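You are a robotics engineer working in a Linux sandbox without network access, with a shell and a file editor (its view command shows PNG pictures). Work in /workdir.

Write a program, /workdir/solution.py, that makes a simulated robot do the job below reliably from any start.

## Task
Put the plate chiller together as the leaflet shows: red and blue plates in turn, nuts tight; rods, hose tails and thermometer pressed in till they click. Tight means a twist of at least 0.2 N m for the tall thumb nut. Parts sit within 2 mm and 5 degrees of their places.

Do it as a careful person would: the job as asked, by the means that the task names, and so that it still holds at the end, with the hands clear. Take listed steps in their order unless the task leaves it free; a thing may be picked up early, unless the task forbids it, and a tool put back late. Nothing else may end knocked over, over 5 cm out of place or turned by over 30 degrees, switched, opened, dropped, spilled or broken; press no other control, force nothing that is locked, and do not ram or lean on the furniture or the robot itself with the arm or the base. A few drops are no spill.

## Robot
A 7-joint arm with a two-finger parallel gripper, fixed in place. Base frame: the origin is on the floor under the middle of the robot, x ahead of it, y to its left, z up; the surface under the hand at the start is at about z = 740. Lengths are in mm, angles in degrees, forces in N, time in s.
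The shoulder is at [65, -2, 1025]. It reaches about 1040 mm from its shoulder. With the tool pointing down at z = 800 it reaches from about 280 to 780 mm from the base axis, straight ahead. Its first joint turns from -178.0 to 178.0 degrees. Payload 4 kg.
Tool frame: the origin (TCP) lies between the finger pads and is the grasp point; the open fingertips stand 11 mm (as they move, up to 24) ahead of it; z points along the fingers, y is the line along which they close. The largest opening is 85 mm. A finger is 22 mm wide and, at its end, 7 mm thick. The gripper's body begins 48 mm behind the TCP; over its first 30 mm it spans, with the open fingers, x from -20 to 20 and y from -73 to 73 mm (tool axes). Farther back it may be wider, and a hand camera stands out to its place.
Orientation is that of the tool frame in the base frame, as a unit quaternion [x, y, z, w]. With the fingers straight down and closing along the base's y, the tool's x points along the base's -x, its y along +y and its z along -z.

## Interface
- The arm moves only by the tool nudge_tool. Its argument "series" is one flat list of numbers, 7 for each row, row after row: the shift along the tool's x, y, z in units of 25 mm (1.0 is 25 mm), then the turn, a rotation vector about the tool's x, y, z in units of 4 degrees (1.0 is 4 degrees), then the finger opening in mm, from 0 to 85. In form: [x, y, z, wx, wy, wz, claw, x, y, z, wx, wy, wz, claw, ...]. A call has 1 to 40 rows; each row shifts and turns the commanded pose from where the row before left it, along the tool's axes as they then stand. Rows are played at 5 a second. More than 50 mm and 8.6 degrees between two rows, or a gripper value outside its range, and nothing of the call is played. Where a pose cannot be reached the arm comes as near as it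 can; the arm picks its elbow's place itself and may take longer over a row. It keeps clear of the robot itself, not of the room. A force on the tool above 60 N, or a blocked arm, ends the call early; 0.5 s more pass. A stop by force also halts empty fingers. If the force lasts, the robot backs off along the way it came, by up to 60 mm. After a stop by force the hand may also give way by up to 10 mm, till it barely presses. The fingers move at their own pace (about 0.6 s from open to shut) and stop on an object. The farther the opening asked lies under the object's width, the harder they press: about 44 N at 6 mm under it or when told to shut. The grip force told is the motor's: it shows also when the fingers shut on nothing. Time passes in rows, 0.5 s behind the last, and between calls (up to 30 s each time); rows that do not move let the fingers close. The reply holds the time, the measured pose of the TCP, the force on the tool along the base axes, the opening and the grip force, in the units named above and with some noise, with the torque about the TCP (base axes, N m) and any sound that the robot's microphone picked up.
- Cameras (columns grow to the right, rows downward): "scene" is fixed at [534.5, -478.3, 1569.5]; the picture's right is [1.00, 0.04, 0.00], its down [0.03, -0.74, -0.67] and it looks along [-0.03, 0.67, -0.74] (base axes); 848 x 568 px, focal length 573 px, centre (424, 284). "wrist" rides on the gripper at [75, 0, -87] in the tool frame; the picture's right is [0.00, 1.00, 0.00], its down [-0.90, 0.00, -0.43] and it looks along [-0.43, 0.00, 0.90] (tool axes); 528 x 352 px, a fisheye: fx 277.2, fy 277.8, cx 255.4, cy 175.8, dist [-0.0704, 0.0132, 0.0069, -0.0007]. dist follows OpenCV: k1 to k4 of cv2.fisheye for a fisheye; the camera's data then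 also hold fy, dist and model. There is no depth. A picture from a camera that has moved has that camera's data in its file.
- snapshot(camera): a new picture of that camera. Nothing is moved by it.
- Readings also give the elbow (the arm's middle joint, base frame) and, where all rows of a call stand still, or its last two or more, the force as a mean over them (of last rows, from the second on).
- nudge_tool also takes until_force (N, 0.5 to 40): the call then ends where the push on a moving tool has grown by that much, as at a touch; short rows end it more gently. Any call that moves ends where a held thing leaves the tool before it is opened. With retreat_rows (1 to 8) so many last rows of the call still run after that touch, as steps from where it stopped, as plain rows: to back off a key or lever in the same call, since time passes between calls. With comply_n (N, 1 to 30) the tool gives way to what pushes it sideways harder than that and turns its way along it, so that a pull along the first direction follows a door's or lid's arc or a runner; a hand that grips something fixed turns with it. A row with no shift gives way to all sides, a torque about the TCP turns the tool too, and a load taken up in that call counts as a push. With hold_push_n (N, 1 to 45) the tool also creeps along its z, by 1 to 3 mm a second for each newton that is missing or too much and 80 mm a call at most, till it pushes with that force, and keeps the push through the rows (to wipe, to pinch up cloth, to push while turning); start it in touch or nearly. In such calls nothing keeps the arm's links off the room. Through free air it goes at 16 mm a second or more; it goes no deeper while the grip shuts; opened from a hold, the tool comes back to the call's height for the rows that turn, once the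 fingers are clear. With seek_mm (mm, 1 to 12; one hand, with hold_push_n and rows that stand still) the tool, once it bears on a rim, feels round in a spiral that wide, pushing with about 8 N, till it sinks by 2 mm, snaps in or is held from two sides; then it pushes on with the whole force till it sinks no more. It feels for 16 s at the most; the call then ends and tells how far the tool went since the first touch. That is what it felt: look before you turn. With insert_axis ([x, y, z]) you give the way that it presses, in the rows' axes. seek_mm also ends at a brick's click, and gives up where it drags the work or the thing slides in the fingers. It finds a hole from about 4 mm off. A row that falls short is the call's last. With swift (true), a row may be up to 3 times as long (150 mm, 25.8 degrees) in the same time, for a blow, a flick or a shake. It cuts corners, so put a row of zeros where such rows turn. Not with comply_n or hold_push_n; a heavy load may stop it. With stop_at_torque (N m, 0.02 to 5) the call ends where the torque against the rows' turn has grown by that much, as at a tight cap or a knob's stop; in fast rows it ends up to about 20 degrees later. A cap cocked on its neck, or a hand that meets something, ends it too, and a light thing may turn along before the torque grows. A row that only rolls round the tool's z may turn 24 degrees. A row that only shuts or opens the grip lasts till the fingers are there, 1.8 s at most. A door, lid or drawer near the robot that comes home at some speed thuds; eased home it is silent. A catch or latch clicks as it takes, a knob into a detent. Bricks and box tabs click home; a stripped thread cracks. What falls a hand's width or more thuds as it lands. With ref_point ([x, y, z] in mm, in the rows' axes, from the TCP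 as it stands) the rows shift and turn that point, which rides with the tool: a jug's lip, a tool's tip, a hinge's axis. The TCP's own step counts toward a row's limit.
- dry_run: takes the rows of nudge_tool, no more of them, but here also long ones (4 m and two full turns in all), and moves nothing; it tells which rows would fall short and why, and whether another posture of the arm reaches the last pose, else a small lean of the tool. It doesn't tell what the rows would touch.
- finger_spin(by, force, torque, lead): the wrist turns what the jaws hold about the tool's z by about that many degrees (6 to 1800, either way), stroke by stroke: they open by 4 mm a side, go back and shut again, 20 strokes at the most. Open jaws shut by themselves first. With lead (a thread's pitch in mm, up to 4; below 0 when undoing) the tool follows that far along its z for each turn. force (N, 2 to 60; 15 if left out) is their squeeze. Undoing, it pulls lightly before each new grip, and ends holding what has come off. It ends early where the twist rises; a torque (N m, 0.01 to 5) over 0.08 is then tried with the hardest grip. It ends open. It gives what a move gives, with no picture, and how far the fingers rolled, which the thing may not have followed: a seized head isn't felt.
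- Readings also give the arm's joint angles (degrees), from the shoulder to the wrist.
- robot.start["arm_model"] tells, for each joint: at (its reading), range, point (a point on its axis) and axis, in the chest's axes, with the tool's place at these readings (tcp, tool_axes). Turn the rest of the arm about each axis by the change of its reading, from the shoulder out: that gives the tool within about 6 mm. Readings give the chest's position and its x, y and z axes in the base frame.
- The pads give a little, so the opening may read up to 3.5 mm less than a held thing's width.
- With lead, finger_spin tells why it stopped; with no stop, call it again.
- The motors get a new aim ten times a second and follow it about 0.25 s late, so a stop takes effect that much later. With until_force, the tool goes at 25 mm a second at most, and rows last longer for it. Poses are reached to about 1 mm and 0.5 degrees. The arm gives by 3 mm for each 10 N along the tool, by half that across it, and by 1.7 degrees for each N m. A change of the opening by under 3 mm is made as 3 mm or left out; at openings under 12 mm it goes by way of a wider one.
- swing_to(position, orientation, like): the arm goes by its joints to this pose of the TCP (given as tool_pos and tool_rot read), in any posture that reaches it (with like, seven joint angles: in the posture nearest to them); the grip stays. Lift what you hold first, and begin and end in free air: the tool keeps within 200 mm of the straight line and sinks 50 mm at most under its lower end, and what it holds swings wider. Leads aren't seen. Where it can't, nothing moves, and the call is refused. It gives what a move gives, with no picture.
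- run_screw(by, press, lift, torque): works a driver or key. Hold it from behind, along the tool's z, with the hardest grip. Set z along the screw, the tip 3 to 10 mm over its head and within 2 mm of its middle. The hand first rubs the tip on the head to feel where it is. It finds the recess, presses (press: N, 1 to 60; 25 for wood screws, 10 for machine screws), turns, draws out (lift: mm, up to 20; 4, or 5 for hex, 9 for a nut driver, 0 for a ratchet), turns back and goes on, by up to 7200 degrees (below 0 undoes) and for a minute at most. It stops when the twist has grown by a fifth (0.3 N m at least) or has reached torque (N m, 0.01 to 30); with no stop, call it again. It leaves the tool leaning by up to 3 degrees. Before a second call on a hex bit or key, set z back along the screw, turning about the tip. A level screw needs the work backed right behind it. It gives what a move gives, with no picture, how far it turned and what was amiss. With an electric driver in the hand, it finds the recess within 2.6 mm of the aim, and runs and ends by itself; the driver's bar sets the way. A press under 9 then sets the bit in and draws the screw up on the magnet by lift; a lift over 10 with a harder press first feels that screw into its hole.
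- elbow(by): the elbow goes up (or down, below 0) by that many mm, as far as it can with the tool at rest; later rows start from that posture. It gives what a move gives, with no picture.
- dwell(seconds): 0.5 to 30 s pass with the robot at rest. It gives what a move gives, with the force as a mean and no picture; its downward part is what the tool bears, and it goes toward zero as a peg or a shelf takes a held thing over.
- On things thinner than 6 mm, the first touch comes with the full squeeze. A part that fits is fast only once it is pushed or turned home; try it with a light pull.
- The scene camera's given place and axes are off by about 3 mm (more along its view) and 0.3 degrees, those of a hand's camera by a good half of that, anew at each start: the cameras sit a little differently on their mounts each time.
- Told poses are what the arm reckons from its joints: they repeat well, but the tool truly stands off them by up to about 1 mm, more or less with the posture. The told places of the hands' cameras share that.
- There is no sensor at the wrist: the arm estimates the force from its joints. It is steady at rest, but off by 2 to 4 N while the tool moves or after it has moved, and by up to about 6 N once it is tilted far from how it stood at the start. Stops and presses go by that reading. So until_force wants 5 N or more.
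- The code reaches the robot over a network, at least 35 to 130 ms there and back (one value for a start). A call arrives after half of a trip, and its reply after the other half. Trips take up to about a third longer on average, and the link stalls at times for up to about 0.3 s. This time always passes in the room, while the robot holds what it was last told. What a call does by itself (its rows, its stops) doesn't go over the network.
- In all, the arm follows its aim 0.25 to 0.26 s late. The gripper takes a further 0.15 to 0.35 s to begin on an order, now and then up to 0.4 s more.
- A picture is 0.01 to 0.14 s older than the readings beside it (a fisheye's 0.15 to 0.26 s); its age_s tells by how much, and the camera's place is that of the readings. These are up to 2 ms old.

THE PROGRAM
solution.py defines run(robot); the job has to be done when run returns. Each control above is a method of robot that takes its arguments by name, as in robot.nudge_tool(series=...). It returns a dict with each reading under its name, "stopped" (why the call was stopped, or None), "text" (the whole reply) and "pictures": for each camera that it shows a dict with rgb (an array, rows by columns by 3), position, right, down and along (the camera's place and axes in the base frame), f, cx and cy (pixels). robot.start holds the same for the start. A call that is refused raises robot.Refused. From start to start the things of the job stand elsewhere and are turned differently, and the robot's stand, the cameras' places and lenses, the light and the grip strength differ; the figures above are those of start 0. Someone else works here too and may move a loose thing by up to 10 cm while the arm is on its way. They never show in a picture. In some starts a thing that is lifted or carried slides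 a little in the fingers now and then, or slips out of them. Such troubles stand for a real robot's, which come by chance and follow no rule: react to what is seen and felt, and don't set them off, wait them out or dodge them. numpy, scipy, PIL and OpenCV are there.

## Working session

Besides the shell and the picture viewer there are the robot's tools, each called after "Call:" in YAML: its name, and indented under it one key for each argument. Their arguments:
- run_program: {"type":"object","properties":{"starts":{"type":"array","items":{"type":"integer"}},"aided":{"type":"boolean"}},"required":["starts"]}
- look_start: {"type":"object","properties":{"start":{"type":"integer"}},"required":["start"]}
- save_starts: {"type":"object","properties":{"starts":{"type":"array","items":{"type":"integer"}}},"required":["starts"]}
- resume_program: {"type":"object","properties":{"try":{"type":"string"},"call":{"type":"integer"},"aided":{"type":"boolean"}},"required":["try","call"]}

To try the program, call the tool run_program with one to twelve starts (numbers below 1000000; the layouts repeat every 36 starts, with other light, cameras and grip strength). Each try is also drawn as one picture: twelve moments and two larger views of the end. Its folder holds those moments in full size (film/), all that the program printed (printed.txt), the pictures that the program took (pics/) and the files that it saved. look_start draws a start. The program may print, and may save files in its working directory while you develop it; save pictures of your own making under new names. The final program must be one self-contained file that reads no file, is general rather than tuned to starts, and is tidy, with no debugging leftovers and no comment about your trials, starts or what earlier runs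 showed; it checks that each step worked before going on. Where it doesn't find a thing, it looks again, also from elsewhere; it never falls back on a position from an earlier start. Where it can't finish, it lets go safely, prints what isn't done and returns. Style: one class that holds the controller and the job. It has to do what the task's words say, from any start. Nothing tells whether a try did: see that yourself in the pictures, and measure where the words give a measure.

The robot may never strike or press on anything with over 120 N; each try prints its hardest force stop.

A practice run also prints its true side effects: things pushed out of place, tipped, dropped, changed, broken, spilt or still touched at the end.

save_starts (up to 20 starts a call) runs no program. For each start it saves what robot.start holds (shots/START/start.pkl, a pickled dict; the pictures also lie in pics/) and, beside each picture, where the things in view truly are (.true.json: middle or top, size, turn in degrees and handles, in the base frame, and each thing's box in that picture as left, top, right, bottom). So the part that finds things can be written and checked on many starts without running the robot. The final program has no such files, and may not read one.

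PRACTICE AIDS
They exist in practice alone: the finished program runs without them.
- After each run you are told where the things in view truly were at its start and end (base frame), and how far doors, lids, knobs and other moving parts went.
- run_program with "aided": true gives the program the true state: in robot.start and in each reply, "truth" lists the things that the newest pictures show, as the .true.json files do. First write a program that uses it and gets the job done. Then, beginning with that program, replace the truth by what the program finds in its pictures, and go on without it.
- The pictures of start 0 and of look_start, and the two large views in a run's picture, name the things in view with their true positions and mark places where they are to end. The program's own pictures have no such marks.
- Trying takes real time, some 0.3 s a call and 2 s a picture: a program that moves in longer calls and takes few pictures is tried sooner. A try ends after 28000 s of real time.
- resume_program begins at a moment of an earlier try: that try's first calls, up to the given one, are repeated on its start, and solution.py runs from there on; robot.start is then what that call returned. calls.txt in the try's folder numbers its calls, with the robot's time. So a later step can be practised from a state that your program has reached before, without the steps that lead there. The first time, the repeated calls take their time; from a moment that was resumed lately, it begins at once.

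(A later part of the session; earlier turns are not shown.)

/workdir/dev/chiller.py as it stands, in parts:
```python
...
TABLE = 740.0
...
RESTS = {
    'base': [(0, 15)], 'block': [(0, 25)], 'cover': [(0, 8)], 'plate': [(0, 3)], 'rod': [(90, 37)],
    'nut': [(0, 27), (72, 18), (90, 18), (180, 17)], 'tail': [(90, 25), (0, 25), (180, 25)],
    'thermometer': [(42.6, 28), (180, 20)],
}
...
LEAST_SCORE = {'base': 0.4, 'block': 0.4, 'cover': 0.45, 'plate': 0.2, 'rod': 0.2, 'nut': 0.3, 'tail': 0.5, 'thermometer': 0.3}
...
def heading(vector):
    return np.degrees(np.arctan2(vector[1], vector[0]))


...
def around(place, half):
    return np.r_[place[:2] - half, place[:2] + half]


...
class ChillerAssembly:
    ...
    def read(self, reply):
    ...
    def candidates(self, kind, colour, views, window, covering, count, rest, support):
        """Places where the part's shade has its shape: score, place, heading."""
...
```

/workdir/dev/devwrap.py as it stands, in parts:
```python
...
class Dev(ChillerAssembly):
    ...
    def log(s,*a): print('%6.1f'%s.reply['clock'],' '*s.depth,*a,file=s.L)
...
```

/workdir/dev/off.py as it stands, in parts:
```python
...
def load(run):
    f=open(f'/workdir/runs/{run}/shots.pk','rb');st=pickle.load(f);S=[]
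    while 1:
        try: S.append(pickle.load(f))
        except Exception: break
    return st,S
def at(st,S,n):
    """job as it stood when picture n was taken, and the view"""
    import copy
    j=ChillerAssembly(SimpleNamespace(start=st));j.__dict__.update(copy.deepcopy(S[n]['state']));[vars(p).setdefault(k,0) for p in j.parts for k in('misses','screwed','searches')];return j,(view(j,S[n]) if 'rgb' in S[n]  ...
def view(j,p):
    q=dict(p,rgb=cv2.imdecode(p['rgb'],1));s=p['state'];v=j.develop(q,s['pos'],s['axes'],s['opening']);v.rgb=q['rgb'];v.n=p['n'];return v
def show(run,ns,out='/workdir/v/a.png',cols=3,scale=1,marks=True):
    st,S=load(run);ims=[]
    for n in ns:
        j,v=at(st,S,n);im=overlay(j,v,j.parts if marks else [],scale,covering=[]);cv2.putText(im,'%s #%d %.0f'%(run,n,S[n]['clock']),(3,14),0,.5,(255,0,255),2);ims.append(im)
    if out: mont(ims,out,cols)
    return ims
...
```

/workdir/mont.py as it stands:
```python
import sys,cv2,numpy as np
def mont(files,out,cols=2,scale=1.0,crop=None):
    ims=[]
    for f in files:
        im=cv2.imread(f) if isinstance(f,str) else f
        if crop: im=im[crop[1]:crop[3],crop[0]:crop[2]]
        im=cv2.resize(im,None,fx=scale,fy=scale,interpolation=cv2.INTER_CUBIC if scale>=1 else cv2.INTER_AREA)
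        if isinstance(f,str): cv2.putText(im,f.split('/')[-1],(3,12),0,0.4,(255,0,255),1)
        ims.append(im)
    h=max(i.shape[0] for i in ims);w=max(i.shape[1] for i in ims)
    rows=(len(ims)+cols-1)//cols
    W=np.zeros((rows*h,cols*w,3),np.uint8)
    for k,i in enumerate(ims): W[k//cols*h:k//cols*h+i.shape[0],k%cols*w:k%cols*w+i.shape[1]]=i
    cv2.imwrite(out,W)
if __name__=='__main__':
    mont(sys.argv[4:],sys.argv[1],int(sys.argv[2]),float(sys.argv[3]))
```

View /workdir/start0/pics/000_wrist.png

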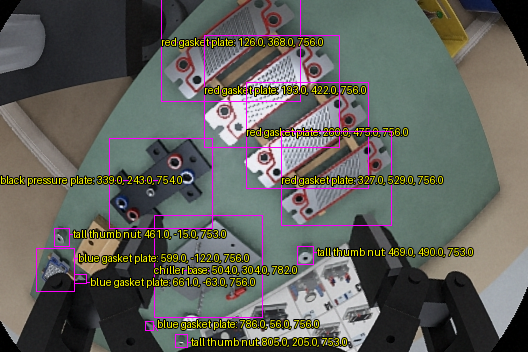

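```bash
cd /workdir; ls pics | head -30; ls runs/003*/ runs/003*/pics runs/004*/pics runs/005*/pics | head -80; for s in 39 40 41 43 45 46; do echo == $s; grep "twist\|tighten\|install\|lies_right\|!!\|feel: short" runs/017_start$s/log.txt | sed -n "/install ('nut/,\$p" | grep -v "(290)" | cut -c1-200 | head -24; done
```

```text
runs/003_start0/:
calls.txt
film
film.png
pics
printed.txt
solution.py

runs/003_start0/pics:
000_scene.json
000_scene.png
000_wrist.json
000_wrist.png
006_wrist.json
006_wrist.png

runs/004_start0/pics:
000_scene.json
000_scene.png
000_wrist.json
000_wrist.png
006_wrist.json
006_wrist.png
009_wrist.json
009_wrist.png
013_wrist.json
013_wrist.png
016_wrist.json
016_wrist.png
020_wrist.json
020_wrist.png
025_wrist.json
025_wrist.png
028_wrist.json
028_wrist.png
032_wrist.json
032_wrist.png
035_wrist.json
035_wrist.png
039_wrist.json
039_wrist.png
042_wrist.json
042_wrist.png
046_wrist.json
046_wrist.png
049_wrist.json
049_wrist.png
053_wrist.json
053_wrist.png
055_scene.json
055_scene.png

runs/005_start0/pics:
000_scene.json
000_scene.png
000_wrist.json
000_wrist.png
002_wrist.json
002_wrist.png
010_wrist.json
010_wrist.png
029_wrist.json
029_wrist.png
033_wrist.json
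033_wrist.png
037_wrist.json
037_wrist.png
041_wrist.json
041_wrist.png
045_wrist.json
045_wrist.png
049_wrist.json
049_wrist.png
053_wrist.json
053_wrist.png
057_wrist.json
057_wrist.png
061_wrist.json
061_wrist.png
065_wrist.json
== 39
 464.5  install ('nut', None)
 472.4     feel: short -0.7 at [444.1 576.7 802.1] e[-0.2 -0.4 -0.7] ()
 476.6     feel: short -1.0 at [443.4 577.3 765.8] e[ 0.  0. -1.] ()
 488.4    feel: short 2.2 at [616.6 293.4 830.9] e[-1.4  0.1  2.2] (6.0, 3.0)
 492.2    lies_right: True d[-0.2  0.5 -0.1] thumb nut [617.3 293.6 805.2] y-45.2 t0.0 m0.50
 492.2  install: done cpu 27 wall 1072
 498.4   feel: short -0.6 at [616.5 293.1 841. ] e[-0.6 -0.4 -0.6] ()
 604.3   twist  (-290)-0.13 -0.04 0.06 0.06 0.05 0.02 0.03 0.03 0.08 -0.02 0.13 -0.07 0.02 | -0.02 [616.8 293.  840. ] j [  85. -141.]
 621.4   twist  (-286)-0.06 0.18 0.13 -0.01 0.10 0.16 0.22 0.34 0.71 | 0.01 [617.  292.6 840. ] j [ 66. -52.]
 622.4  tighten: 2220 deg
 622.4  install ('nut', None)
 633.3     feel: short -0.0 at [647.6 374.9 802.8] e[-0.2 -0.1 -0. ] ()
 637.6     feel: short 0.4 at [647.2 374.  767.2] e[-0.1 -0.   0.4] ()
 648.5    feel: short 7.0 at [495.  296.8 837.2] e[0.2 0.1 7. ] (6.0, 3.0)
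 652.1    lies_right: True d[ 0.7 -0.1  0.3] thumb nut [495.4 296.  805.6] y-44.7 t0.0 m0.39
 652.1  install: done cpu 29 wall 1736
 658.0   feel: short -0.2 at [494.1 296.5 841.4] e[-0.4  0.2 -0.2] ()
 759.7   twist  (-290)-0.06 -0.08 0.06 0.11 0.02 -0.12 0.01 0.03 -0.13 -0.08 0.00 -0.03 0.11 | 0.11 [495.4 296.  842.4] j [  93. -136.]
 781.3   twist  (-281)0.06 -0.10 -0.05 -0.04 -0.03 -0.03 -0.14 -0.08 -0.10 -0.20 0.03 0.03 -0.02 | -0.01 [494.5 296.  842.2] j [  92. -143.]
 802.2   twist  (-288)0.09 0.05 -0.03 -0.04 -0.03 0.04 -0.01 -0.03 -0.01 0.03 -0.06 0.10 0.03 | -0.08 [494.3 296.2 840.3] j [  94. -142.]
 823.1   twist  (-287)0.04 0.04 -0.08 0.00 0.02 0.07 -0.14 -0.06 -0.01 -0.07 -0.02 -0.02 -0.05 | -0.08 [494.7 295.9 840.5] j [  92. -143.]
 844.0   twist  (-288)-0.07 0.09 0.00 -0.13 0.02 -0.01 -0.04 -0.14 0.03 -0.14 0.11 0.07 -0.12 | -0.07 [494.7 296.4 840.1] j [  91. -144.]
 864.9   twist  (-288)0.05 -0.08 -0.02 -0.10 -0.03 -0.03 0.02 -0.06 -0.08 -0.11 -0.04 0.04 -0.11 | 0.01 [494.5 296.5 839.9] j [  94. -143.]
 864.9   !! tighten a thumb nut does not get tight [494.5 296.5 839.9] [  72.6   74.2   93.7   87.9  -74.1   94.2 -142.7]
== 40
 435.6  install ('nut', None)
 442.6     feel: short -0.2 at [314.2 -21.2 802.6] e[-0.4 -0.3 -0.2] ()
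 446.8     feel: short -0.1 at [313.7 -21.4 766.7] e[-0.6 -0.  -0.1] ()
 457.9    feel: short 1.5 at [557.  -79.8 831.4] e[0.3 0.1 1.5] (6.0, 3.0)
 461.2    lies_right: True d[ 0.3 -0.2  0.5] thumb nut [557.8 -80.  805.8] y90.8 t0.0 m0.54
 461.2  install: done cpu 23 wall 937
 466.8   feel: short -0.1 at [558.  -80.2 841.5] e[ 0.4 -0.4 -0.1] ()
 569.1   twist  (-292)-0.02 0.11 0.10 0.07 0.09 0.12 0.08 0.12 0.03 0.09 0.01 0.16 0.27 | 0.00 [557.6 -80.2 840.7] j [  95. -137.]
 584.2   twist  (-282)0.00 0.16 0.13 0.26 0.25 0.27 0.41 0.36 | 0.08 [558.  -80.3 840.7] j [ 54. -42.]
 605.6   twist  (-187)0.02 0.17 0.15 0.44 0.27 0.21 0.44 0.16 0.22 0.47 0.23 0.23 0.58 0.27 | 0.01 [557.7 -80.  840.6] j [  96. -148.]
 616.3   twist  (-293)0.08 0.32 0.50 | 0.02 [557.4 -80.  840. ] j [-31.  22.]
 625.2   twist  (-123)0.09 0.40 0.53 | 0.11 [557.1 -80.2 840.6] j [-38.  92.]
 635.2   twist  (-53)-0.04 0.45 -0.06 0.30 0.39 | 0.02 [557.  -79.8 839.9] j [-11.  67.]
 635.2   !! tighten a thumb nut does not get tight [557.  -79.8 839.9] [-16.2  39.6 -11.1  91.1   9.2  50.2  67.4]
 648.0    !! sight_chiller the base is not to be seen [529.3  82.9 972.2] [ 11.4  26.3   2.3  86.2  -1.1  67.6 -14. ]
 656.1   feel: short -0.6 at [557. -80. 841.] e[-0.3 -0.4 -0.6] ()
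 667.1   twist  (-154)0.16 0.58 0.13 0.33 0.59 | -0.05 [557.  -79.7 839.8] j [ 3. 46.]
 668.1  tighten: 96 deg
 668.1  install ('nut', None)
 672.9     feel: short -0.8 at [516.5 102.6 802. ] e[ 0.7  0.5 -0.8] ()
 677.0     feel: short -1.3 at [515.2 102.  765.5] e[ 0.3 -0.  -1.3] ()
 688.0    feel: short 6.3 at [472.3   7.3 835.3] e[0.3 0.8 6.3] (6.0, 3.0)
 692.0    lies_right: True d[ 0.2 -0.5  0.4] thumb nut [472.1   6.4 805.7] y-88.9 t0.0 m0.41
 692.0  install: done cpu 26 wall 1774
== 41
 434.8  install ('nut', None)
 440.3     feel: short 0.2 at [356.7 241.2 803. ] e[ 0.5 -0.1  0.2] ()
 444.2     feel: short -0.0 at [357.1 241.1 766.8] e[-0.1  0.4 -0. ] ()
 455.2    feel: short 1.4 at [639.8 100.5 831. ] e[ 0.6 -0.3  1.4] (6.0, 3.0)
 458.6    lies_right: True d[ 0.1 -0.1 -0. ] thumb nut [639.3 101.2 805.3] y-90.8 t0.0 m0.44
 458.6  install: done cpu 25 wall 961
 463.8   feel: short -1.4 at [639.1 101.5 840.2] e[-0.3  0.3 -1.4] ()
 562.2   twist  (-287)0.01 0.01 0.05 0.04 0.05 0.13 0.05 0.12 0.04 0.12 -0.02 0.12 0.11 | -0.03 [639.5 101.3 839.5] j [  89. -141.]
 578.1   twist  (-286)-0.05 0.10 0.06 0.11 0.18 0.10 0.19 0.33 0.43 | 0.10 [639.3 101.5 840.1] j [ 72. -51.]
 597.9   twist  (-196)0.08 0.48 0.11 0.23 0.42 0.11 0.45 0.24 0.14 0.43 0.05 0.25 0.41 | 0.04 [639.5 101.5 839.9] j [  88. -139.]
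 609.4   twist  (-284)0.09 0.03 0.31 0.33 | 0.04 [639.6 101.5 839.6] j [-9. 27.]
 617.7   twist  (-118)0.06 0.36 0.40 | 0.10 [639.5 101.4 839.6] j [-33.  84.]
 628.6   twist  (-61)0.22 0.25 0.24 0.28 0.08 0.36 0.54 | 0.17 [639.7 101.4 839.1] j [46. 45.]
 628.6   !! tighten a thumb nut does not get tight [639.7 101.4 839.1] [ 31.5  54.4  45.8  72.1 -38.6  68.9  44.9]
 644.6    !! sight_chiller the base is not to be seen [570.9 262.7 972.2] [ 27.8  39.5   1.6  63.   -1.   77.6 -11.1]
 657.8    !! sight_chiller the base is not to be seen [570.7 262.8 972.2] [ 27.2  39.4   0.2  63.2  -0.3  77.4 -11.9]
== 43
 461.7  install ('nut', None)
 471.0     feel: short 0.2 at [372.1 127.  803. ] e[-0.4 -0.1  0.2] ()
 475.0     feel: short -0.1 at [371.9 126.2 766.7] e[-0.1 -0.3 -0.1] ()
 486.5    feel: short 1.7 at [570.5 352.  831.4] e[-1.1  0.8  1.7] (6.0, 3.0)
 489.9    lies_right: True d[0.  0.4 0.2] thumb nut [571.5 352.1 805.5] y134.8 t0.0 m0.57
 489.9  install: done cpu 33 wall 1058
 495.4   feel: short -0.2 at [571.4 352.6 841.4] e[-0.   0.3 -0.2] ()
 599.0   twist  (-288)0.00 0.02 0.07 -0.05 0.07 0.05 0.03 0.15 0.12 0.18 0.02 0.06 0.12 | -0.04 [572.  352.6 840.3] j [  85. -139.]
 617.6   twist  (-284)-0.08 0.21 0.23 0.09 0.18 0.15 0.06 0.31 0.14 0.30 0.56 | 0.13 [571.5 352.3 840.4] j [ 80. -96.]
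 637.2   twist  (-241)0.06 0.50 -0.01 0.21 0.29 -0.12 0.24 0.39 0.02 0.28 0.39 0.12 0.24 | 0.00 [572.  352.2 840.7] j [  87. -141.]
 650.0   twist  (-286)0.05 0.52 0.01 0.35 0.51 | 0.10 [571.5 352.4 840.3] j [10. 19.]
 664.4   twist  (-126)0.02 0.39 0.28 0.10 0.26 0.22 -0.06 0.33 0.35 | 0.02 [571.5 352.6 839.6] j [ 70. -21.]
 665.4  tighten: 2844 deg
 665.4  install ('nut', None)
 677.0     feel: short -0.7 at [403.2 510.1 802.1] e[ 0.4  0.4 -0.7] ()
 681.0     feel: short -0.8 at [402.3 509.3 766. ] e[ 0.2  0.4 -0.8] ()
 691.8    feel: short 6.9 at [448.8 355.6 835.7] e[0.7 0.5 6.9] (6.0, 3.0)
 695.1    lies_right: True d[ 0.8 -0.2  0.6] thumb nut [450.  354.9 805.9] y-44.9 t0.0 m0.56
 695.1  install: done cpu 35 wall 1841
 700.6   feel: short -0.5 at [449.  355.6 841.1] e[-0.1  0.5 -0.5] ()
 799.0   twist  (-291)-0.05 0.01 0.02 -0.06 -0.08 0.08 -0.10 -0.01 -0.06 0.11 0.10 -0.08 0.01 | 0.09 [449.1 354.9 840.2] j [  91. -136.]
 819.0   twist  (-281)0.05 0.02 0.12 0.09 0.09 0.07 -0.03 -0.01 0.00 -0.10 0.02 -0.13 -0.04 | -0.06 [449.7 354.7 839.5] j [  94. -142.]
 839.0   twist  (-287)0.14 0.13 0.09 0.02 0.01 0.07 0.12 0.00 0.00 0.05 0.11 0.00 -0.03 | -0.09 [449.7 354.8 839.7] j [  92. -144.]
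 858.8   twist  (-289)-0.06 -0.01 0.03 -0.01 -0.06 -0.03 -0.05 -0.01 0.03 0.00 -0.06 0.00 0.10 | 0.12 [449.3 355.1 839.8] j [  92. -143.]
== 45
 425.8  install ('nut', None)
 431.4     feel: short -0.9 at [245.6 195.9 801.9] e[ 0.  -0.1 -0.9] ()
 435.3     feel: short -0.7 at [245.8 195.7 766.1] e[ 0.6  0.4 -0.7] ()
 447.2    feel: short 2.3 at [567.2 194.5 831.3] e[ 0.2 -0.9  2.3] (6.0, 3.0)
 450.5    lies_right: True d[ 0.  -0.4  0.7] thumb nut [566.6 194.8 806. ] y49.1 t0.0 m0.47
 450.5  install: done cpu 32 wall 999
 455.8   feel: short -1.2 at [566.  195.8 840.4] e[-0.4  0.4 -1.2] ()
 556.3   twist  (-288)0.00 -0.06 -0.12 0.05 -0.12 -0.11 0.03 -0.01 0.14 0.00 -0.10 0.13 -0.14 | -0.13 [566.5 195.7 839.8] j [  92. -141.]
 575.8   twist  (-286)-0.05 0.02 0.04 0.16 0.13 0.16 0.31 0.26 0.15 0.37 -0.01 0.30 0.45 | -0.06 [565.9 195.6 840. ] j [  90. -143.]
 595.4   twist  (-288)0.01 0.04 0.43 0.23 0.31 0.29 -0.04 0.24 0.17 0.44 0.19 0.30 0.40 | -0.08 [566.2 195.8 839.9] j [  90. -143.]
 614.8   twist  (-288)-0.08 0.42 0.23 0.51 0.12 0.09 0.56 0.22 0.14 0.46 0.21 0.12 0.39 | -0.17 [566.2 195.4 839.9] j [  93. -142.]
 629.3   twist  (-287)-0.01 0.39 0.20 0.46 0.21 0.06 0.46 0.40 | 0.09 [566.7 195.9 840.2] j [ 60. -36.]
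 630.2  tighten: 3060 deg
 630.2  install ('nut', None)
 640.5     feel: short 0.8 at [418.6 335.3 803.6] e[-0.6  0.1  0.8] ()
 644.4     feel: short 0.4 at [417.7 334.6 767.2] e[-0.5  0.2  0.4] ()
 654.3    feel: short 7.4 at [559.9 316.3 837.3] e[-0.9 -0.3  7.4] (6.0, 3.0)
 657.7    lies_right: True d[ 0.  -0.7  0.2] thumb nut [561.  315.9 805.5] y49.0 t0.0 m0.23
 657.7  install: done cpu 34 wall 1890
 662.9   feel: short -0.3 at [561.  316.2 841.3] e[-0.3 -0.5 -0.3] ()
 767.3   twist  (-291)0.00 -0.08 -0.17 -0.09 0.07 -0.16 -0.04 -0.01 -0.23 -0.01 -0.08 -0.05 0.07 | 0.04 [561.1 315.7 842.6] j [  90. -140.]
 787.6   twist  (-285)-0.05 0.01 -0.04 0.01 0.02 -0.07 -0.04 -0.03 -0.13 -0.08 -0.07 0.02 0.09 | 0.10 [561.4 316.2 842.9] j [  88. -143.]
 808.2   twist  (-288)0.00 0.02 -0.12 -0.09 -0.01 -0.04 -0.17 0.08 -0.02 -0.08 -0.01 -0.09 0.04 | 0.09 [561.  315.9 842.8] j [  89. -143.]
 828.8   twist  (-288)0.07 -0.15 -0.20 -0.06 -0.02 0.02 -0.06 -0.02 -0.15 -0.02 -0.09 -0.04 -0.12 | -0.17 [561.6 315.9 842.8] j [  86. -143.]
== 46
 458.6  install ('nut', None)
 467.2     feel: short 0.2 at [520.3 430.1 803. ] e[-0.4  0.   0.2] ()
 471.1     feel: short -0.4 at [519.9 428.3 766.4] e[ 0.  -0.4 -0.4] ()
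 482.1    feel: short 2.5 at [452.3 544.2 831. ] e[-0.2  0.5  2.5] (6.0, 3.0)
 485.7    lies_right: True d[ 0.3 -0.2  0.8] thumb nut [452.9 543.7 806.1] y-26.0 t0.0 m0.48
 485.7  install: done cpu 31 wall 1020
 490.9   feel: short -0.7 at [452.4 544.1 840.9] e[-0.1  0.1 -0.7] ()
 595.8   twist  (-289)0.11 0.07 -0.10 0.01 0.05 -0.04 0.04 0.09 0.07 0.07 0.18 0.08 0.21 | 0.04 [452.8 544.2 839.9] j [  79. -142.]
 610.9   twist  (-287)0.14 0.22 0.20 0.35 0.23 0.47 0.63 | 0.11 [452.3 544.2 839.9] j [45. -7.]
 611.9  tighten: 2172 deg
 611.9  install ('nut', None)
 620.0     feel: short -0.3 at [598.  431.5 802.5] e[-0.1 -0.2 -0.3] ()
 624.0     feel: short -0.2 at [597.2 429.5 766.6] e[-0.3 -0.1 -0.2] ()
 636.4    feel: short 6.5 at [336.4 506.9 835.7] e[0.2 0.1 6.5] (6.0, 3.0)
 640.7    lies_right: True d[ 0.3 -0.   0.8] thumb nut [337.7 506.8 806.1] y-25.9 t0.0 m0.46
 640.7  install: done cpu 33 wall 1609
 646.2   feel: short -1.6 at [337.4 506.5 840. ] e[ 0.1 -0.1 -1.6] ()
 746.5   twist  (-290)0.00 0.10 0.07 0.15 0.00 0.08 0.06 -0.10 0.10 -0.05 0.02 -0.01 0.07 | 0.13 [337.3 507.  839.4] j [  86. -141.]
 766.4   twist  (-286)-0.09 0.00 0.13 -0.02 -0.08 0.08 -0.19 -0.01 -0.04 -0.13 -0.08 -0.03 -0.05 | -0.10 [337.6 506.7 839.7] j [  88. -142.]
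 786.2   twist  (-287)-0.14 -0.06 0.11 0.10 -0.05 0.11 0.05 0.07 -0.04 0.09 0.03 0.10 0.05 | 0.09 [337.8 506.2 839.1] j [  92. -142.]
 806.6   twist  (-287)0.05 -0.08 -0.10 -0.03 0.12 0.05 -0.02 0.09 0.06 0.04 0.07 0.14 0.07 | 0.07 [336.6 508.7 841.6] j [  92. -143.]
 826.2   twist  (-288)-0.01 -0.01 0.06 0.03 0.12 -0.02 -0.01 -0.10 0.18 0.14 -0.07 0.03 0.28 | 0.19 [337.4 506.9 839.1] j [  92. -143.]
 846.1   twist  (-288)-0.01 -0.11 -0.03 0.06 -0.15 0.23 0.07 0.05 0.06 -0.08 0.06 0.11 -0.03 | 0.12 [337.4 507.  839.1] j [  92. -143.]
 846.1   !! tighten a thumb nut does not get tight [337.4 507.  839.1] [  94.3   75.1   91.5   75.4  -76.    95.4 -142.8]
```

```bash
cd /workdir/dev; cat off.py | cut -c1-220; sed -n 1,5p ../runs/017_start41/calls.txt | cut -c1-200; grep -n "confirm.*base" ../runs/017_start{37,40,41,45}/log.txt | awk '{print $1,$2,$4,$5,$NF}' | tr '\n' ';' | sed 's#../runs/017_start##g; s#/log.txt##g' | cut -c1-5000
```

```text
"""offline helpers"""
import sys,pickle,time; sys.path.insert(0,'/workdir'); sys.path.insert(0,'/workdir/dev')
from chiller import *
from mont import mont
np.set_printoptions(precision=1,suppress=True,linewidth=200)
RUNS=['012_start0','012_start1','012_start2','012_start5','012_start9','012_start13','012_start15','012_start21','012_start23','012_start29','012_start31']
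def job(run):
    V,st=pickle.load(open(f'/workdir/runs/{run}/shots.pkl','rb'))
    j=ChillerAssembly.__new__(ChillerAssembly)
    try: ChillerAssembly.__init__(j,SimpleNamespace(start=st))
    except Exception as e: print('init',e)
    W=[]
    for v in V:
        w=j.develop(v,v['tool_pos'],v['tool_axes'],v['opening']);w.rgb=v['rgb'];w.tag=v.get('tag');w.truth=v.get('truth');w.opening=v['opening'];W.append(w)
    return j,W,st
def overlay(j,view,parts,scale=2,crop=None,mask=False,covering=()):
    im=cv2.resize(view.rgb[...,::-1],None,fx=scale,fy=scale,interpolation=cv2.INTER_CUBIC)
    if mask:
        m=cv2.resize(view.free,None,fx=scale,fy=scale,interpolation=cv2.INTER_NEAREST);c,_=cv2.findContours(m,cv2.RETR_LIST,cv2.CHAIN_APPROX_NONE);cv2.drawContours(im,c,-1,(255,255,0),1)
    for p in parts:
        if p.kind=='rack': continue
        loc,ac,fo,cl=j.measure_lines(p,view,2,covering);of=fo-(project(view,j.mount,loc@p.axes.T+p.pos)*ac).sum(1)
        for q,o,c in zip((project(view,j.mount,loc@p.axes.T+p.pos)+.5)*scale-.5,of,cl):
            cv2.circle(im,tuple(np.int32(np.round(q*4))),4,(0,255,255) if abs(o)<.9 and c>.5 else (255,0,255),-1,shift=2)
    if crop is not None:
        u=(project(view,j.mount,crop[0][None])[0]+.5)*scale
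        im=cv2.getRectSubPix(im,crop[1],(float(u[0]),float(u[1])))
    return im
NAMES={'chiller base':'base','red gasket plate':'plate','blue gasket plate':'plate','black pressure plate':'cover','brass guide rod':'rod','tall thumb nut':'nut'}
def from_truth(t):
    k=NAMES[t['name']];return resting(k,t['centre'],yawed(t['yaw']),t['foot_top_z'][0],t['name'].split()[0] if k=='plate' else None)
def load(run):
    f=open(f'/workdir/runs/{run}/shots.pk','rb');st=pickle.load(f);S=[]
    while 1:
        try: S.append(pickle.load(f))
        except Exception: break
    return st,S
def at(st,S,n):
    """job as it stood when picture n was taken, and the view"""
    import copy
    j=ChillerAssembly(SimpleNamespace(start=st));j.__dict__.update(copy.deepcopy(S[n]['state']));[vars(p).setdefault(k,0) for p in j.parts for k in('misses','screwed','searches')];return j,(view(j,S[n]) if 'rgb' in S[n] 
def view(j,p):
    q=dict(p,rgb=cv2.imdecode(p['rgb'],1));s=p['state'];v=j.develop(q,s['pos'],s['axes'],s['opening']);v.rgb=q['rgb'];v.n=p['n'];return v
def show(run,ns,out='/workdir/v/a.png',cols=3,scale=1,marks=True):
    st,S=load(run);ims=[]
    for n in ns:
        j,v=at(st,S,n);im=overlay(j,v,j.parts if marks else [],scale,covering=[]);cv2.putText(im,'%s #%d %.0f'%(run,n,S[n]['clock']),(3,14),0,.5,(255,0,255),2);ims.append(im)
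    if out: mont(ims,out,cols)
    return ims
def plan(j,size=430,window=None,marks=()):
    w=j.table_window() if window is None else window;s=size/max(w[2]-w[0],w[3]-w[1])
    im=np.full((size,size,3),255,np.uint8);P=lambda p:np.int32(np.stack([(p[...,0]-w[0])*s,size-(p[...,1]-w[1])*s],-1))
    cv2.polylines(im,[P(j.table_outline)],True,(0,160,0),1)
    for r in (236,728): cv2.circle(im,tuple(int(v) for v in P(j.shoulder)),int(r*s),(200,200,200),1)
    for p in j.parts:
        c={'red':(0,0,220),'blue':(220,0,0)}.get(p.colour,(60,60,60))
        for q in pieces(p.kind): cv2.polylines(im,[cv2.convexHull(P(q@p.axes.T+p.pos))],True,c,1)
    for m in marks: cv2.circle(im,tuple(int(v) for v in P(m)),int(35*s),(255,0,255),1)
    return im
def layouts():
    for run,(st,parts,outl) in pickle.load(open('/workdir/dev/layouts.pk','rb')).items():
        j=ChillerAssembly(SimpleNamespace(start=st));j.parts=parts;j.table_outline=outl
        for k in('base','block','cover'): setattr(j,k,next(p for p in parts if p.kind==k))
        yield run,j
import glob,os,copy
def surveys(pattern='01[4-9]_*'):
    return [os.path.basename(os.path.dirname(f)) for f in sorted(glob.glob(f'/workdir/runs/{pattern}/shots.pk'))]
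def after_survey(run):
    """job with leaflet, cover and mount as after calibration, and the ten views"""
    st,S=load(run)
    k=next(i for i,s in enumerate(S) if np.any(s['state']['mount']))
    j,_=at(st,S,k);V=[view(j,S[i]) for i in range(k)]
    full=at(st,S,next(i for i,s in enumerate(S) if s['state']['base'] is not None and any(p.kind=='rack' for p in s['state']['parts'])))[0]
    j.parts=[p for p in j.parts if p.kind in('leaflet','cover')];j.base=j.block=None
    return j,V,full
1 7.4 s swing_to
2 8.8 s nudge_tool
3 9.9 s dwell
4 9.9 s snapshot
5 12.3 s nudge_tool
37:48: 93.9 #11 True m0.78;37:66: 122.3 #13 True m0.71;37:86: 157.8 #15 True m0.70;37:89: 166.8 #16 True m0.67;37:104: 200.7 #18 True m0.69;37:107: 209.1 #19 True m0.65;37:128: 247.6 #22 True m0.62;37:131: 255.8 #23 True m0.67;37:145: 286.9 #25 True m0.68;37:148: 295.2 #26 True m0.62;37:162: 317.1 #28 True m0.52;37:165: 325.1 #29 True m0.63;37:179: 355.5 #31 True m0.67;37:182: 362.9 #32 True m0.65;37:196: 385.1 #34 True m0.61;37:199: 392.9 #35 True m0.65;37:213: 423.4 #37 True m0.68;37:216: 431.0 #38 True m0.65;37:229: 449.3 #40 True m0.77;37:232: 458.6 #41 True m0.63;37:244: 475.5 #43 True m0.60;37:247: 483.6 #44 True m0.58;37:251: 486.3 #45 True m0.56;37:272: 631.2 #47 True m0.44;37:276: 638.6 #48 True m0.45;37:281: 644.7 #49 True m0.44;37:301: 857.5 #50 False m0.33;37:307: 877.1 #53 True m0.42;40:48: 93.0 #11 True m0.78;40:66: 123.8 #13 True m0.75;40:86: 161.0 #15 True m0.71;40:89: 170.4 #16 True m0.73;40:103: 192.9 #18 True m0.61;40:106: 202.1 #19 True m0.73;40:120: 230.6 #21 True m0.59;40:123: 239.3 #22 True m0.70;40:137: 262.4 #24 True m0.60;40:140: 270.9 #25 True m0.66;40:154: 299.4 #27 True m0.66;40:157: 307.5 #28 True m0.67;40:171: 330.9 #30 True m0.69;40:174: 339.1 #31 True m0.69;40:188: 368.4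 #33 True m0.67;40:191: 376.4 #34 True m0.70;40:205: 400.3 #36 True m0.69;40:208: 408.1 #37 True m0.70;40:220: 426.0 #39 True m0.71;40:223: 435.6 #40 True m0.68;40:235: 453.2 #42 True m0.64;40:239: 461.2 #43 True m0.60;40:243: 464.1 #44 True m0.59;40:259: 638.9 #45 False m0.35;40:264: 653.4 #48 True m0.44;40:277: 683.5 #50 True m0.45;40:281: 692.0 #51 True m0.43;40:285: 694.9 #52 True m0.43;40:302: 928.1 #53 False m0.31;40:308: 950.0 #56 True m0.36;41:48: 87.5 #11 True m0.57;41:66: 117.2 #13 True m0.71;41:85: 150.0 #15 True m0.69;41:88: 158.7 #16 True m0.56;41:101: 184.5 #18 True m0.65;41:104: 193.2 #19 True m0.57;41:124: 228.9 #22 True m0.63;41:127: 237.2 #23 True m0.57;41:141: 266.7 #25 True m0.72;41:144: 274.5 #26 True m0.57;41:158: 295.6 #28 True m0.64;41:161: 303.4 #29 True m0.56;41:175: 333.6 #31 True m0.71;41:178: 341.6 #32 True m0.59;41:192: 363.4 #34 True m0.72;41:195: 371.0 #35 True m0.62;41:209: 400.4 #37 True m0.74;41:212: 407.9 #38 True m0.62;41:225: 425.4 #40 True m0.65;41:228: 434.8 #41 True m0.59;41:240: 450.9 #43 True m0.49;41:243: 458.6 #44 True m0.49;41:247: 461.3 #45 True m0.52;41:264: 636.5 #46 False m0.28;41:269: 649.8 #49 False m0.34;45:48: 96.3 #11 True m0.74;45:66: 125.9 #13 True m0.68;45:86: 164.7 #15 True m0.60;45:89: 173.7 #16 True m0.66;45:103: 199.1 #18 True m0.66;45:106: 207.8 #19 True m0.66;45:120: 234.0 #21 True m0.60;45:123: 242.3 #22 True m0.61;45:137: 264.1 #24 True m0.69;45:140: 272.2 #25 True m0.62;45:154: 298.8 #27 True m0.59;45:157: 306.7 #28 True m0.62;45:171: 329.0 #30 True m0.61;45:174: 336.9 #31 True m0.62;45:188: 359.6 #33 True m0.60;45:191: 367.2 #34 True m0.63;45:205: 390.6 #36 True m0.59;45:208: 397.8 #37 True m0.67;45:220: 416.7 #39 True m0.66;45:223: 425.8 #40 True m0.61;45:235: 442.4 #42 True m0.58;45:239: 450.5 #43 True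 m0.57;45:243: 453.2 #44 True m0.57;45:267: 650.0 #46 True m0.42;45:271: 657.7 #47 True m0.38;45:275: 660.3 #48 True m0.40;45:295: 884.3 #49 False m0.34;45:301: 903.6 #52 True m0.37;
```

```bash
cd /workdir; python3 - <<'E'
import re,glob,numpy as np
for f in sorted(glob.glob('runs/017_*/log.txt')):
    t=open(f).read()
    g=re.findall(r'take: open [\d.]+ F(\d+)',t)
    parts=t.split("install ('nut'")
    if len(parts)<2: continue
    def rd(s):
        o=[]
        for l in s.split('\n'):
            if ' twist ' in l and '(290)' not in l:
                o.append([float(x) for x in l.split('twist')[1].split('|')[0].split()[1:]])
        return o
    free=np.array(sum(rd(parts[2]),[])) if len(parts)>2 else np.array([0])
    print(f,'grip',g[-1],'free n',len(free),'mean %.2f sd %.2f max'%(free.mean(),free.std()),np.sort(free)[-4:])
    sl=rd(parts[1])[2:]
    if sl: a=np.array(sum(sl,[]));print('    slip n',len(a),'mean %.2f'%a.mean(),'share>0.3 %.2f'%(a>0.3).mean(),np.sort(a)[-4:])
E
```

```text
runs/017_start36/log.txt grip 42 free n 0 mean nan sd nan max []
runs/017_start37/log.txt grip 45 free n 219 mean 0.05 sd 0.08 max [0.23 0.23 0.24 0.25]
runs/017_start39/log.txt grip 62 free n 218 mean -0.00 sd 0.07 max [0.16 0.16 0.18 0.21]
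runs/017_start40/log.txt grip 42 free n 220 mean 0.03 sd 0.06 max [0.17 0.17 0.17 0.19]
    slip n 25 mean 0.33 share>0.3 0.52 [0.53 0.58 0.58 0.59]
runs/017_start41/log.txt grip 46 free n 1 mean 0.00 sd 0.00 max [0]
    slip n 23 mean 0.28 share>0.3 0.48 [0.43 0.45 0.48 0.54]
runs/017_start43/log.txt grip 34 free n 218 mean 0.03 sd 0.07 max [0.17 0.18 0.2  0.2 ]
    slip n 24 mean 0.24 share>0.3 0.38 [0.39 0.5  0.51 0.52]
runs/017_start45/log.txt grip 48 free n 218 mean -0.07 sd 0.07 max [0.07 0.08 0.08 0.09]
    slip n 31 mean 0.28 share>0.3 0.42 [0.46 0.46 0.51 0.56]
runs/017_start46/log.txt grip 66 free n 218 mean 0.04 sd 0.09 max [0.26 0.27 0.28 0.31]<stdin>:14: RuntimeWarning: Mean of empty slice.
numpy/_core/_methods.py:144: RuntimeWarning: invalid value encountered in scalar divide
  ret = ret.dtype.type(ret / rcount)
numpy/_core/_methods.py:222: RuntimeWarning: Degrees of freedom <= 0 for slice
  ret = _var(a, axis=axis, dtype=dtype, out=out, ddof=ddof,
numpy/_core/_methods.py:180: RuntimeWarning: invalid value encountered in divide
  arrmean = um.true_divide(arrmean, div, out=arrmean,
numpy/_core/_methods.py:214: RuntimeWarning: invalid value encountered in scalar divide
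  ret = ret.dtype.type(ret / rcount)
```

```bash
cd /workdir/dev; cat > /tmp/t1.py <<'E'
from off import *
import copy
for run,ns in (('017_start37',(51,52)),('017_start40',(46,47)),('017_start41',(47,48)),('017_start45',(50,51))):
    st,S=load(run);j,_=at(st,S,ns[0]);V=[view(j,S[n]) for n in ns]
    cov=[p for p in j.parts if p.kind=='leaflet']
    print(run,j.base.pos,heading(j.base.axes[:,0]))
    import chiller
    old=dict(LEAST_SCORE);LEAST_SCORE['base']=LEAST_SCORE['cover']=0.1
    for kind,sup in(('base',TABLE),('cover',TABLE+48)):
        for sc,pl,yaw in j.candidates(kind,None,V,around(j.base.pos,280),cov,3,RESTS[kind][0],sup): print('  ',kind,round(sc,2),pl,yaw)
    LEAST_SCORE.update(old)
show('017_start37',[49,50,51,52],cols=2,scale=1.5)
E
OMP_NUM_THREADS=1 PYTHONPATH=. python3 /tmp/t1.py
```

```text
Traceback (most recent call last):
  File "/tmp/t1.py", line 1, in <module>
    from off import *
  File "/workdir/dev/off.py", line 3, in <module>
    from chiller import *
  File "/workdir/dev/chiller.py", line 7, in <module>
    import cv2
ModuleNotFoundError: No module named 'cv2'
```

View /workdir/v/a.png

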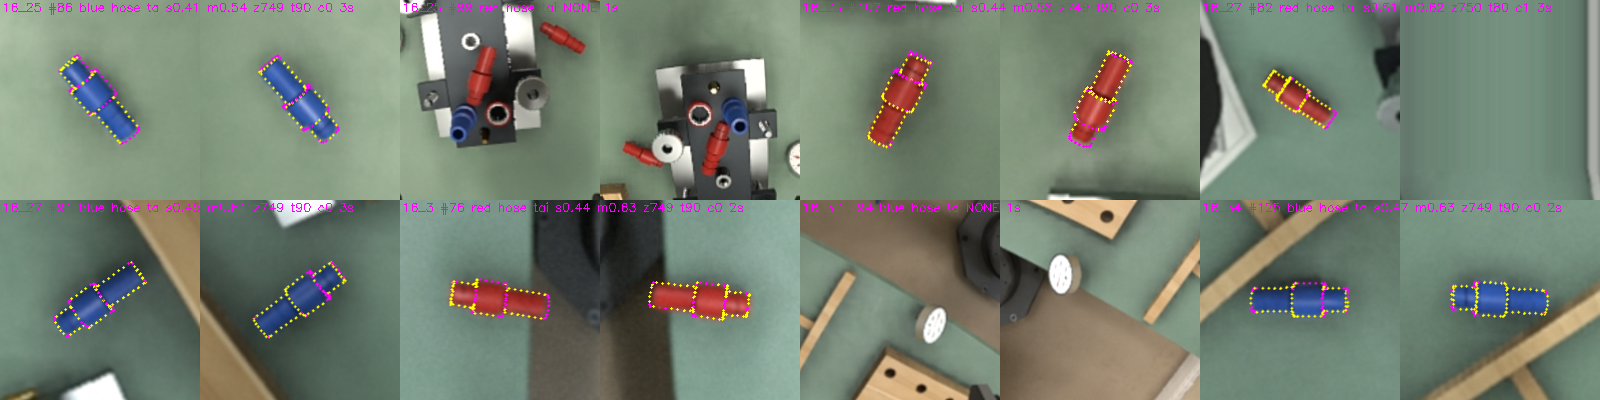

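```bash
cd /workdir/dev; cp /tmp/t1.py t1.py; OMP_NUM_THREADS=1 python3 t1.py
```

```text
017_start37 [400.1 390.4 740. ] 135.6656411062511
   base 0.67 [402.1 389.4] 136.0
   base 0.46 [186.1 185.4] 148.0
   base 0.39 [357.1 434.4] 136.0
   cover 0.51 [183.1 245.4] 124.0
   cover 0.36 [417.1 419.4] 136.0
   cover 0.34 [228.1 203.4] 136.0
017_start40 [514.9 -36.5 740. ] 90.90034334874711
   base 0.71 [516.9 -37.5] 92.0
   base 0.42 [513.9  22.5] 92.0
   base 0.38 [ 516.9 -100.5] 92.0
   cover 0.62 [261.9  88.5] 92.0
   cover 0.62 [261.9 -40.5] 88.0
   cover 0.57 [261.9  22.5] 88.0
017_start41 [598.1 145.8 740. ] 89.14328121870065
   base 0.69 [597.1 144.8] 88.0
   base 0.39 [600.1 204.8] 88.0
   base 0.35 [597.1  81.8] 88.0
   cover 0.44 [369.1  96.8] 104.0
   cover 0.35 [585.1 147.8] 92.0
   cover 0.29 [630.1 105.8] 92.0
017_start45 [564.1 256.  740. ] 48.95186514166776
   base 0.64 [566.1 258. ] 48.0
   base 0.39 [524.1 213. ] 48.0
   base 0.34 [608.1 306. ] 48.0
   cover 0.33 [572.1 255. ] 8.0
   cover 0.29 [548.1 198. ] 128.0
   cover 0.25 [326.1 117. ] 128.0
```

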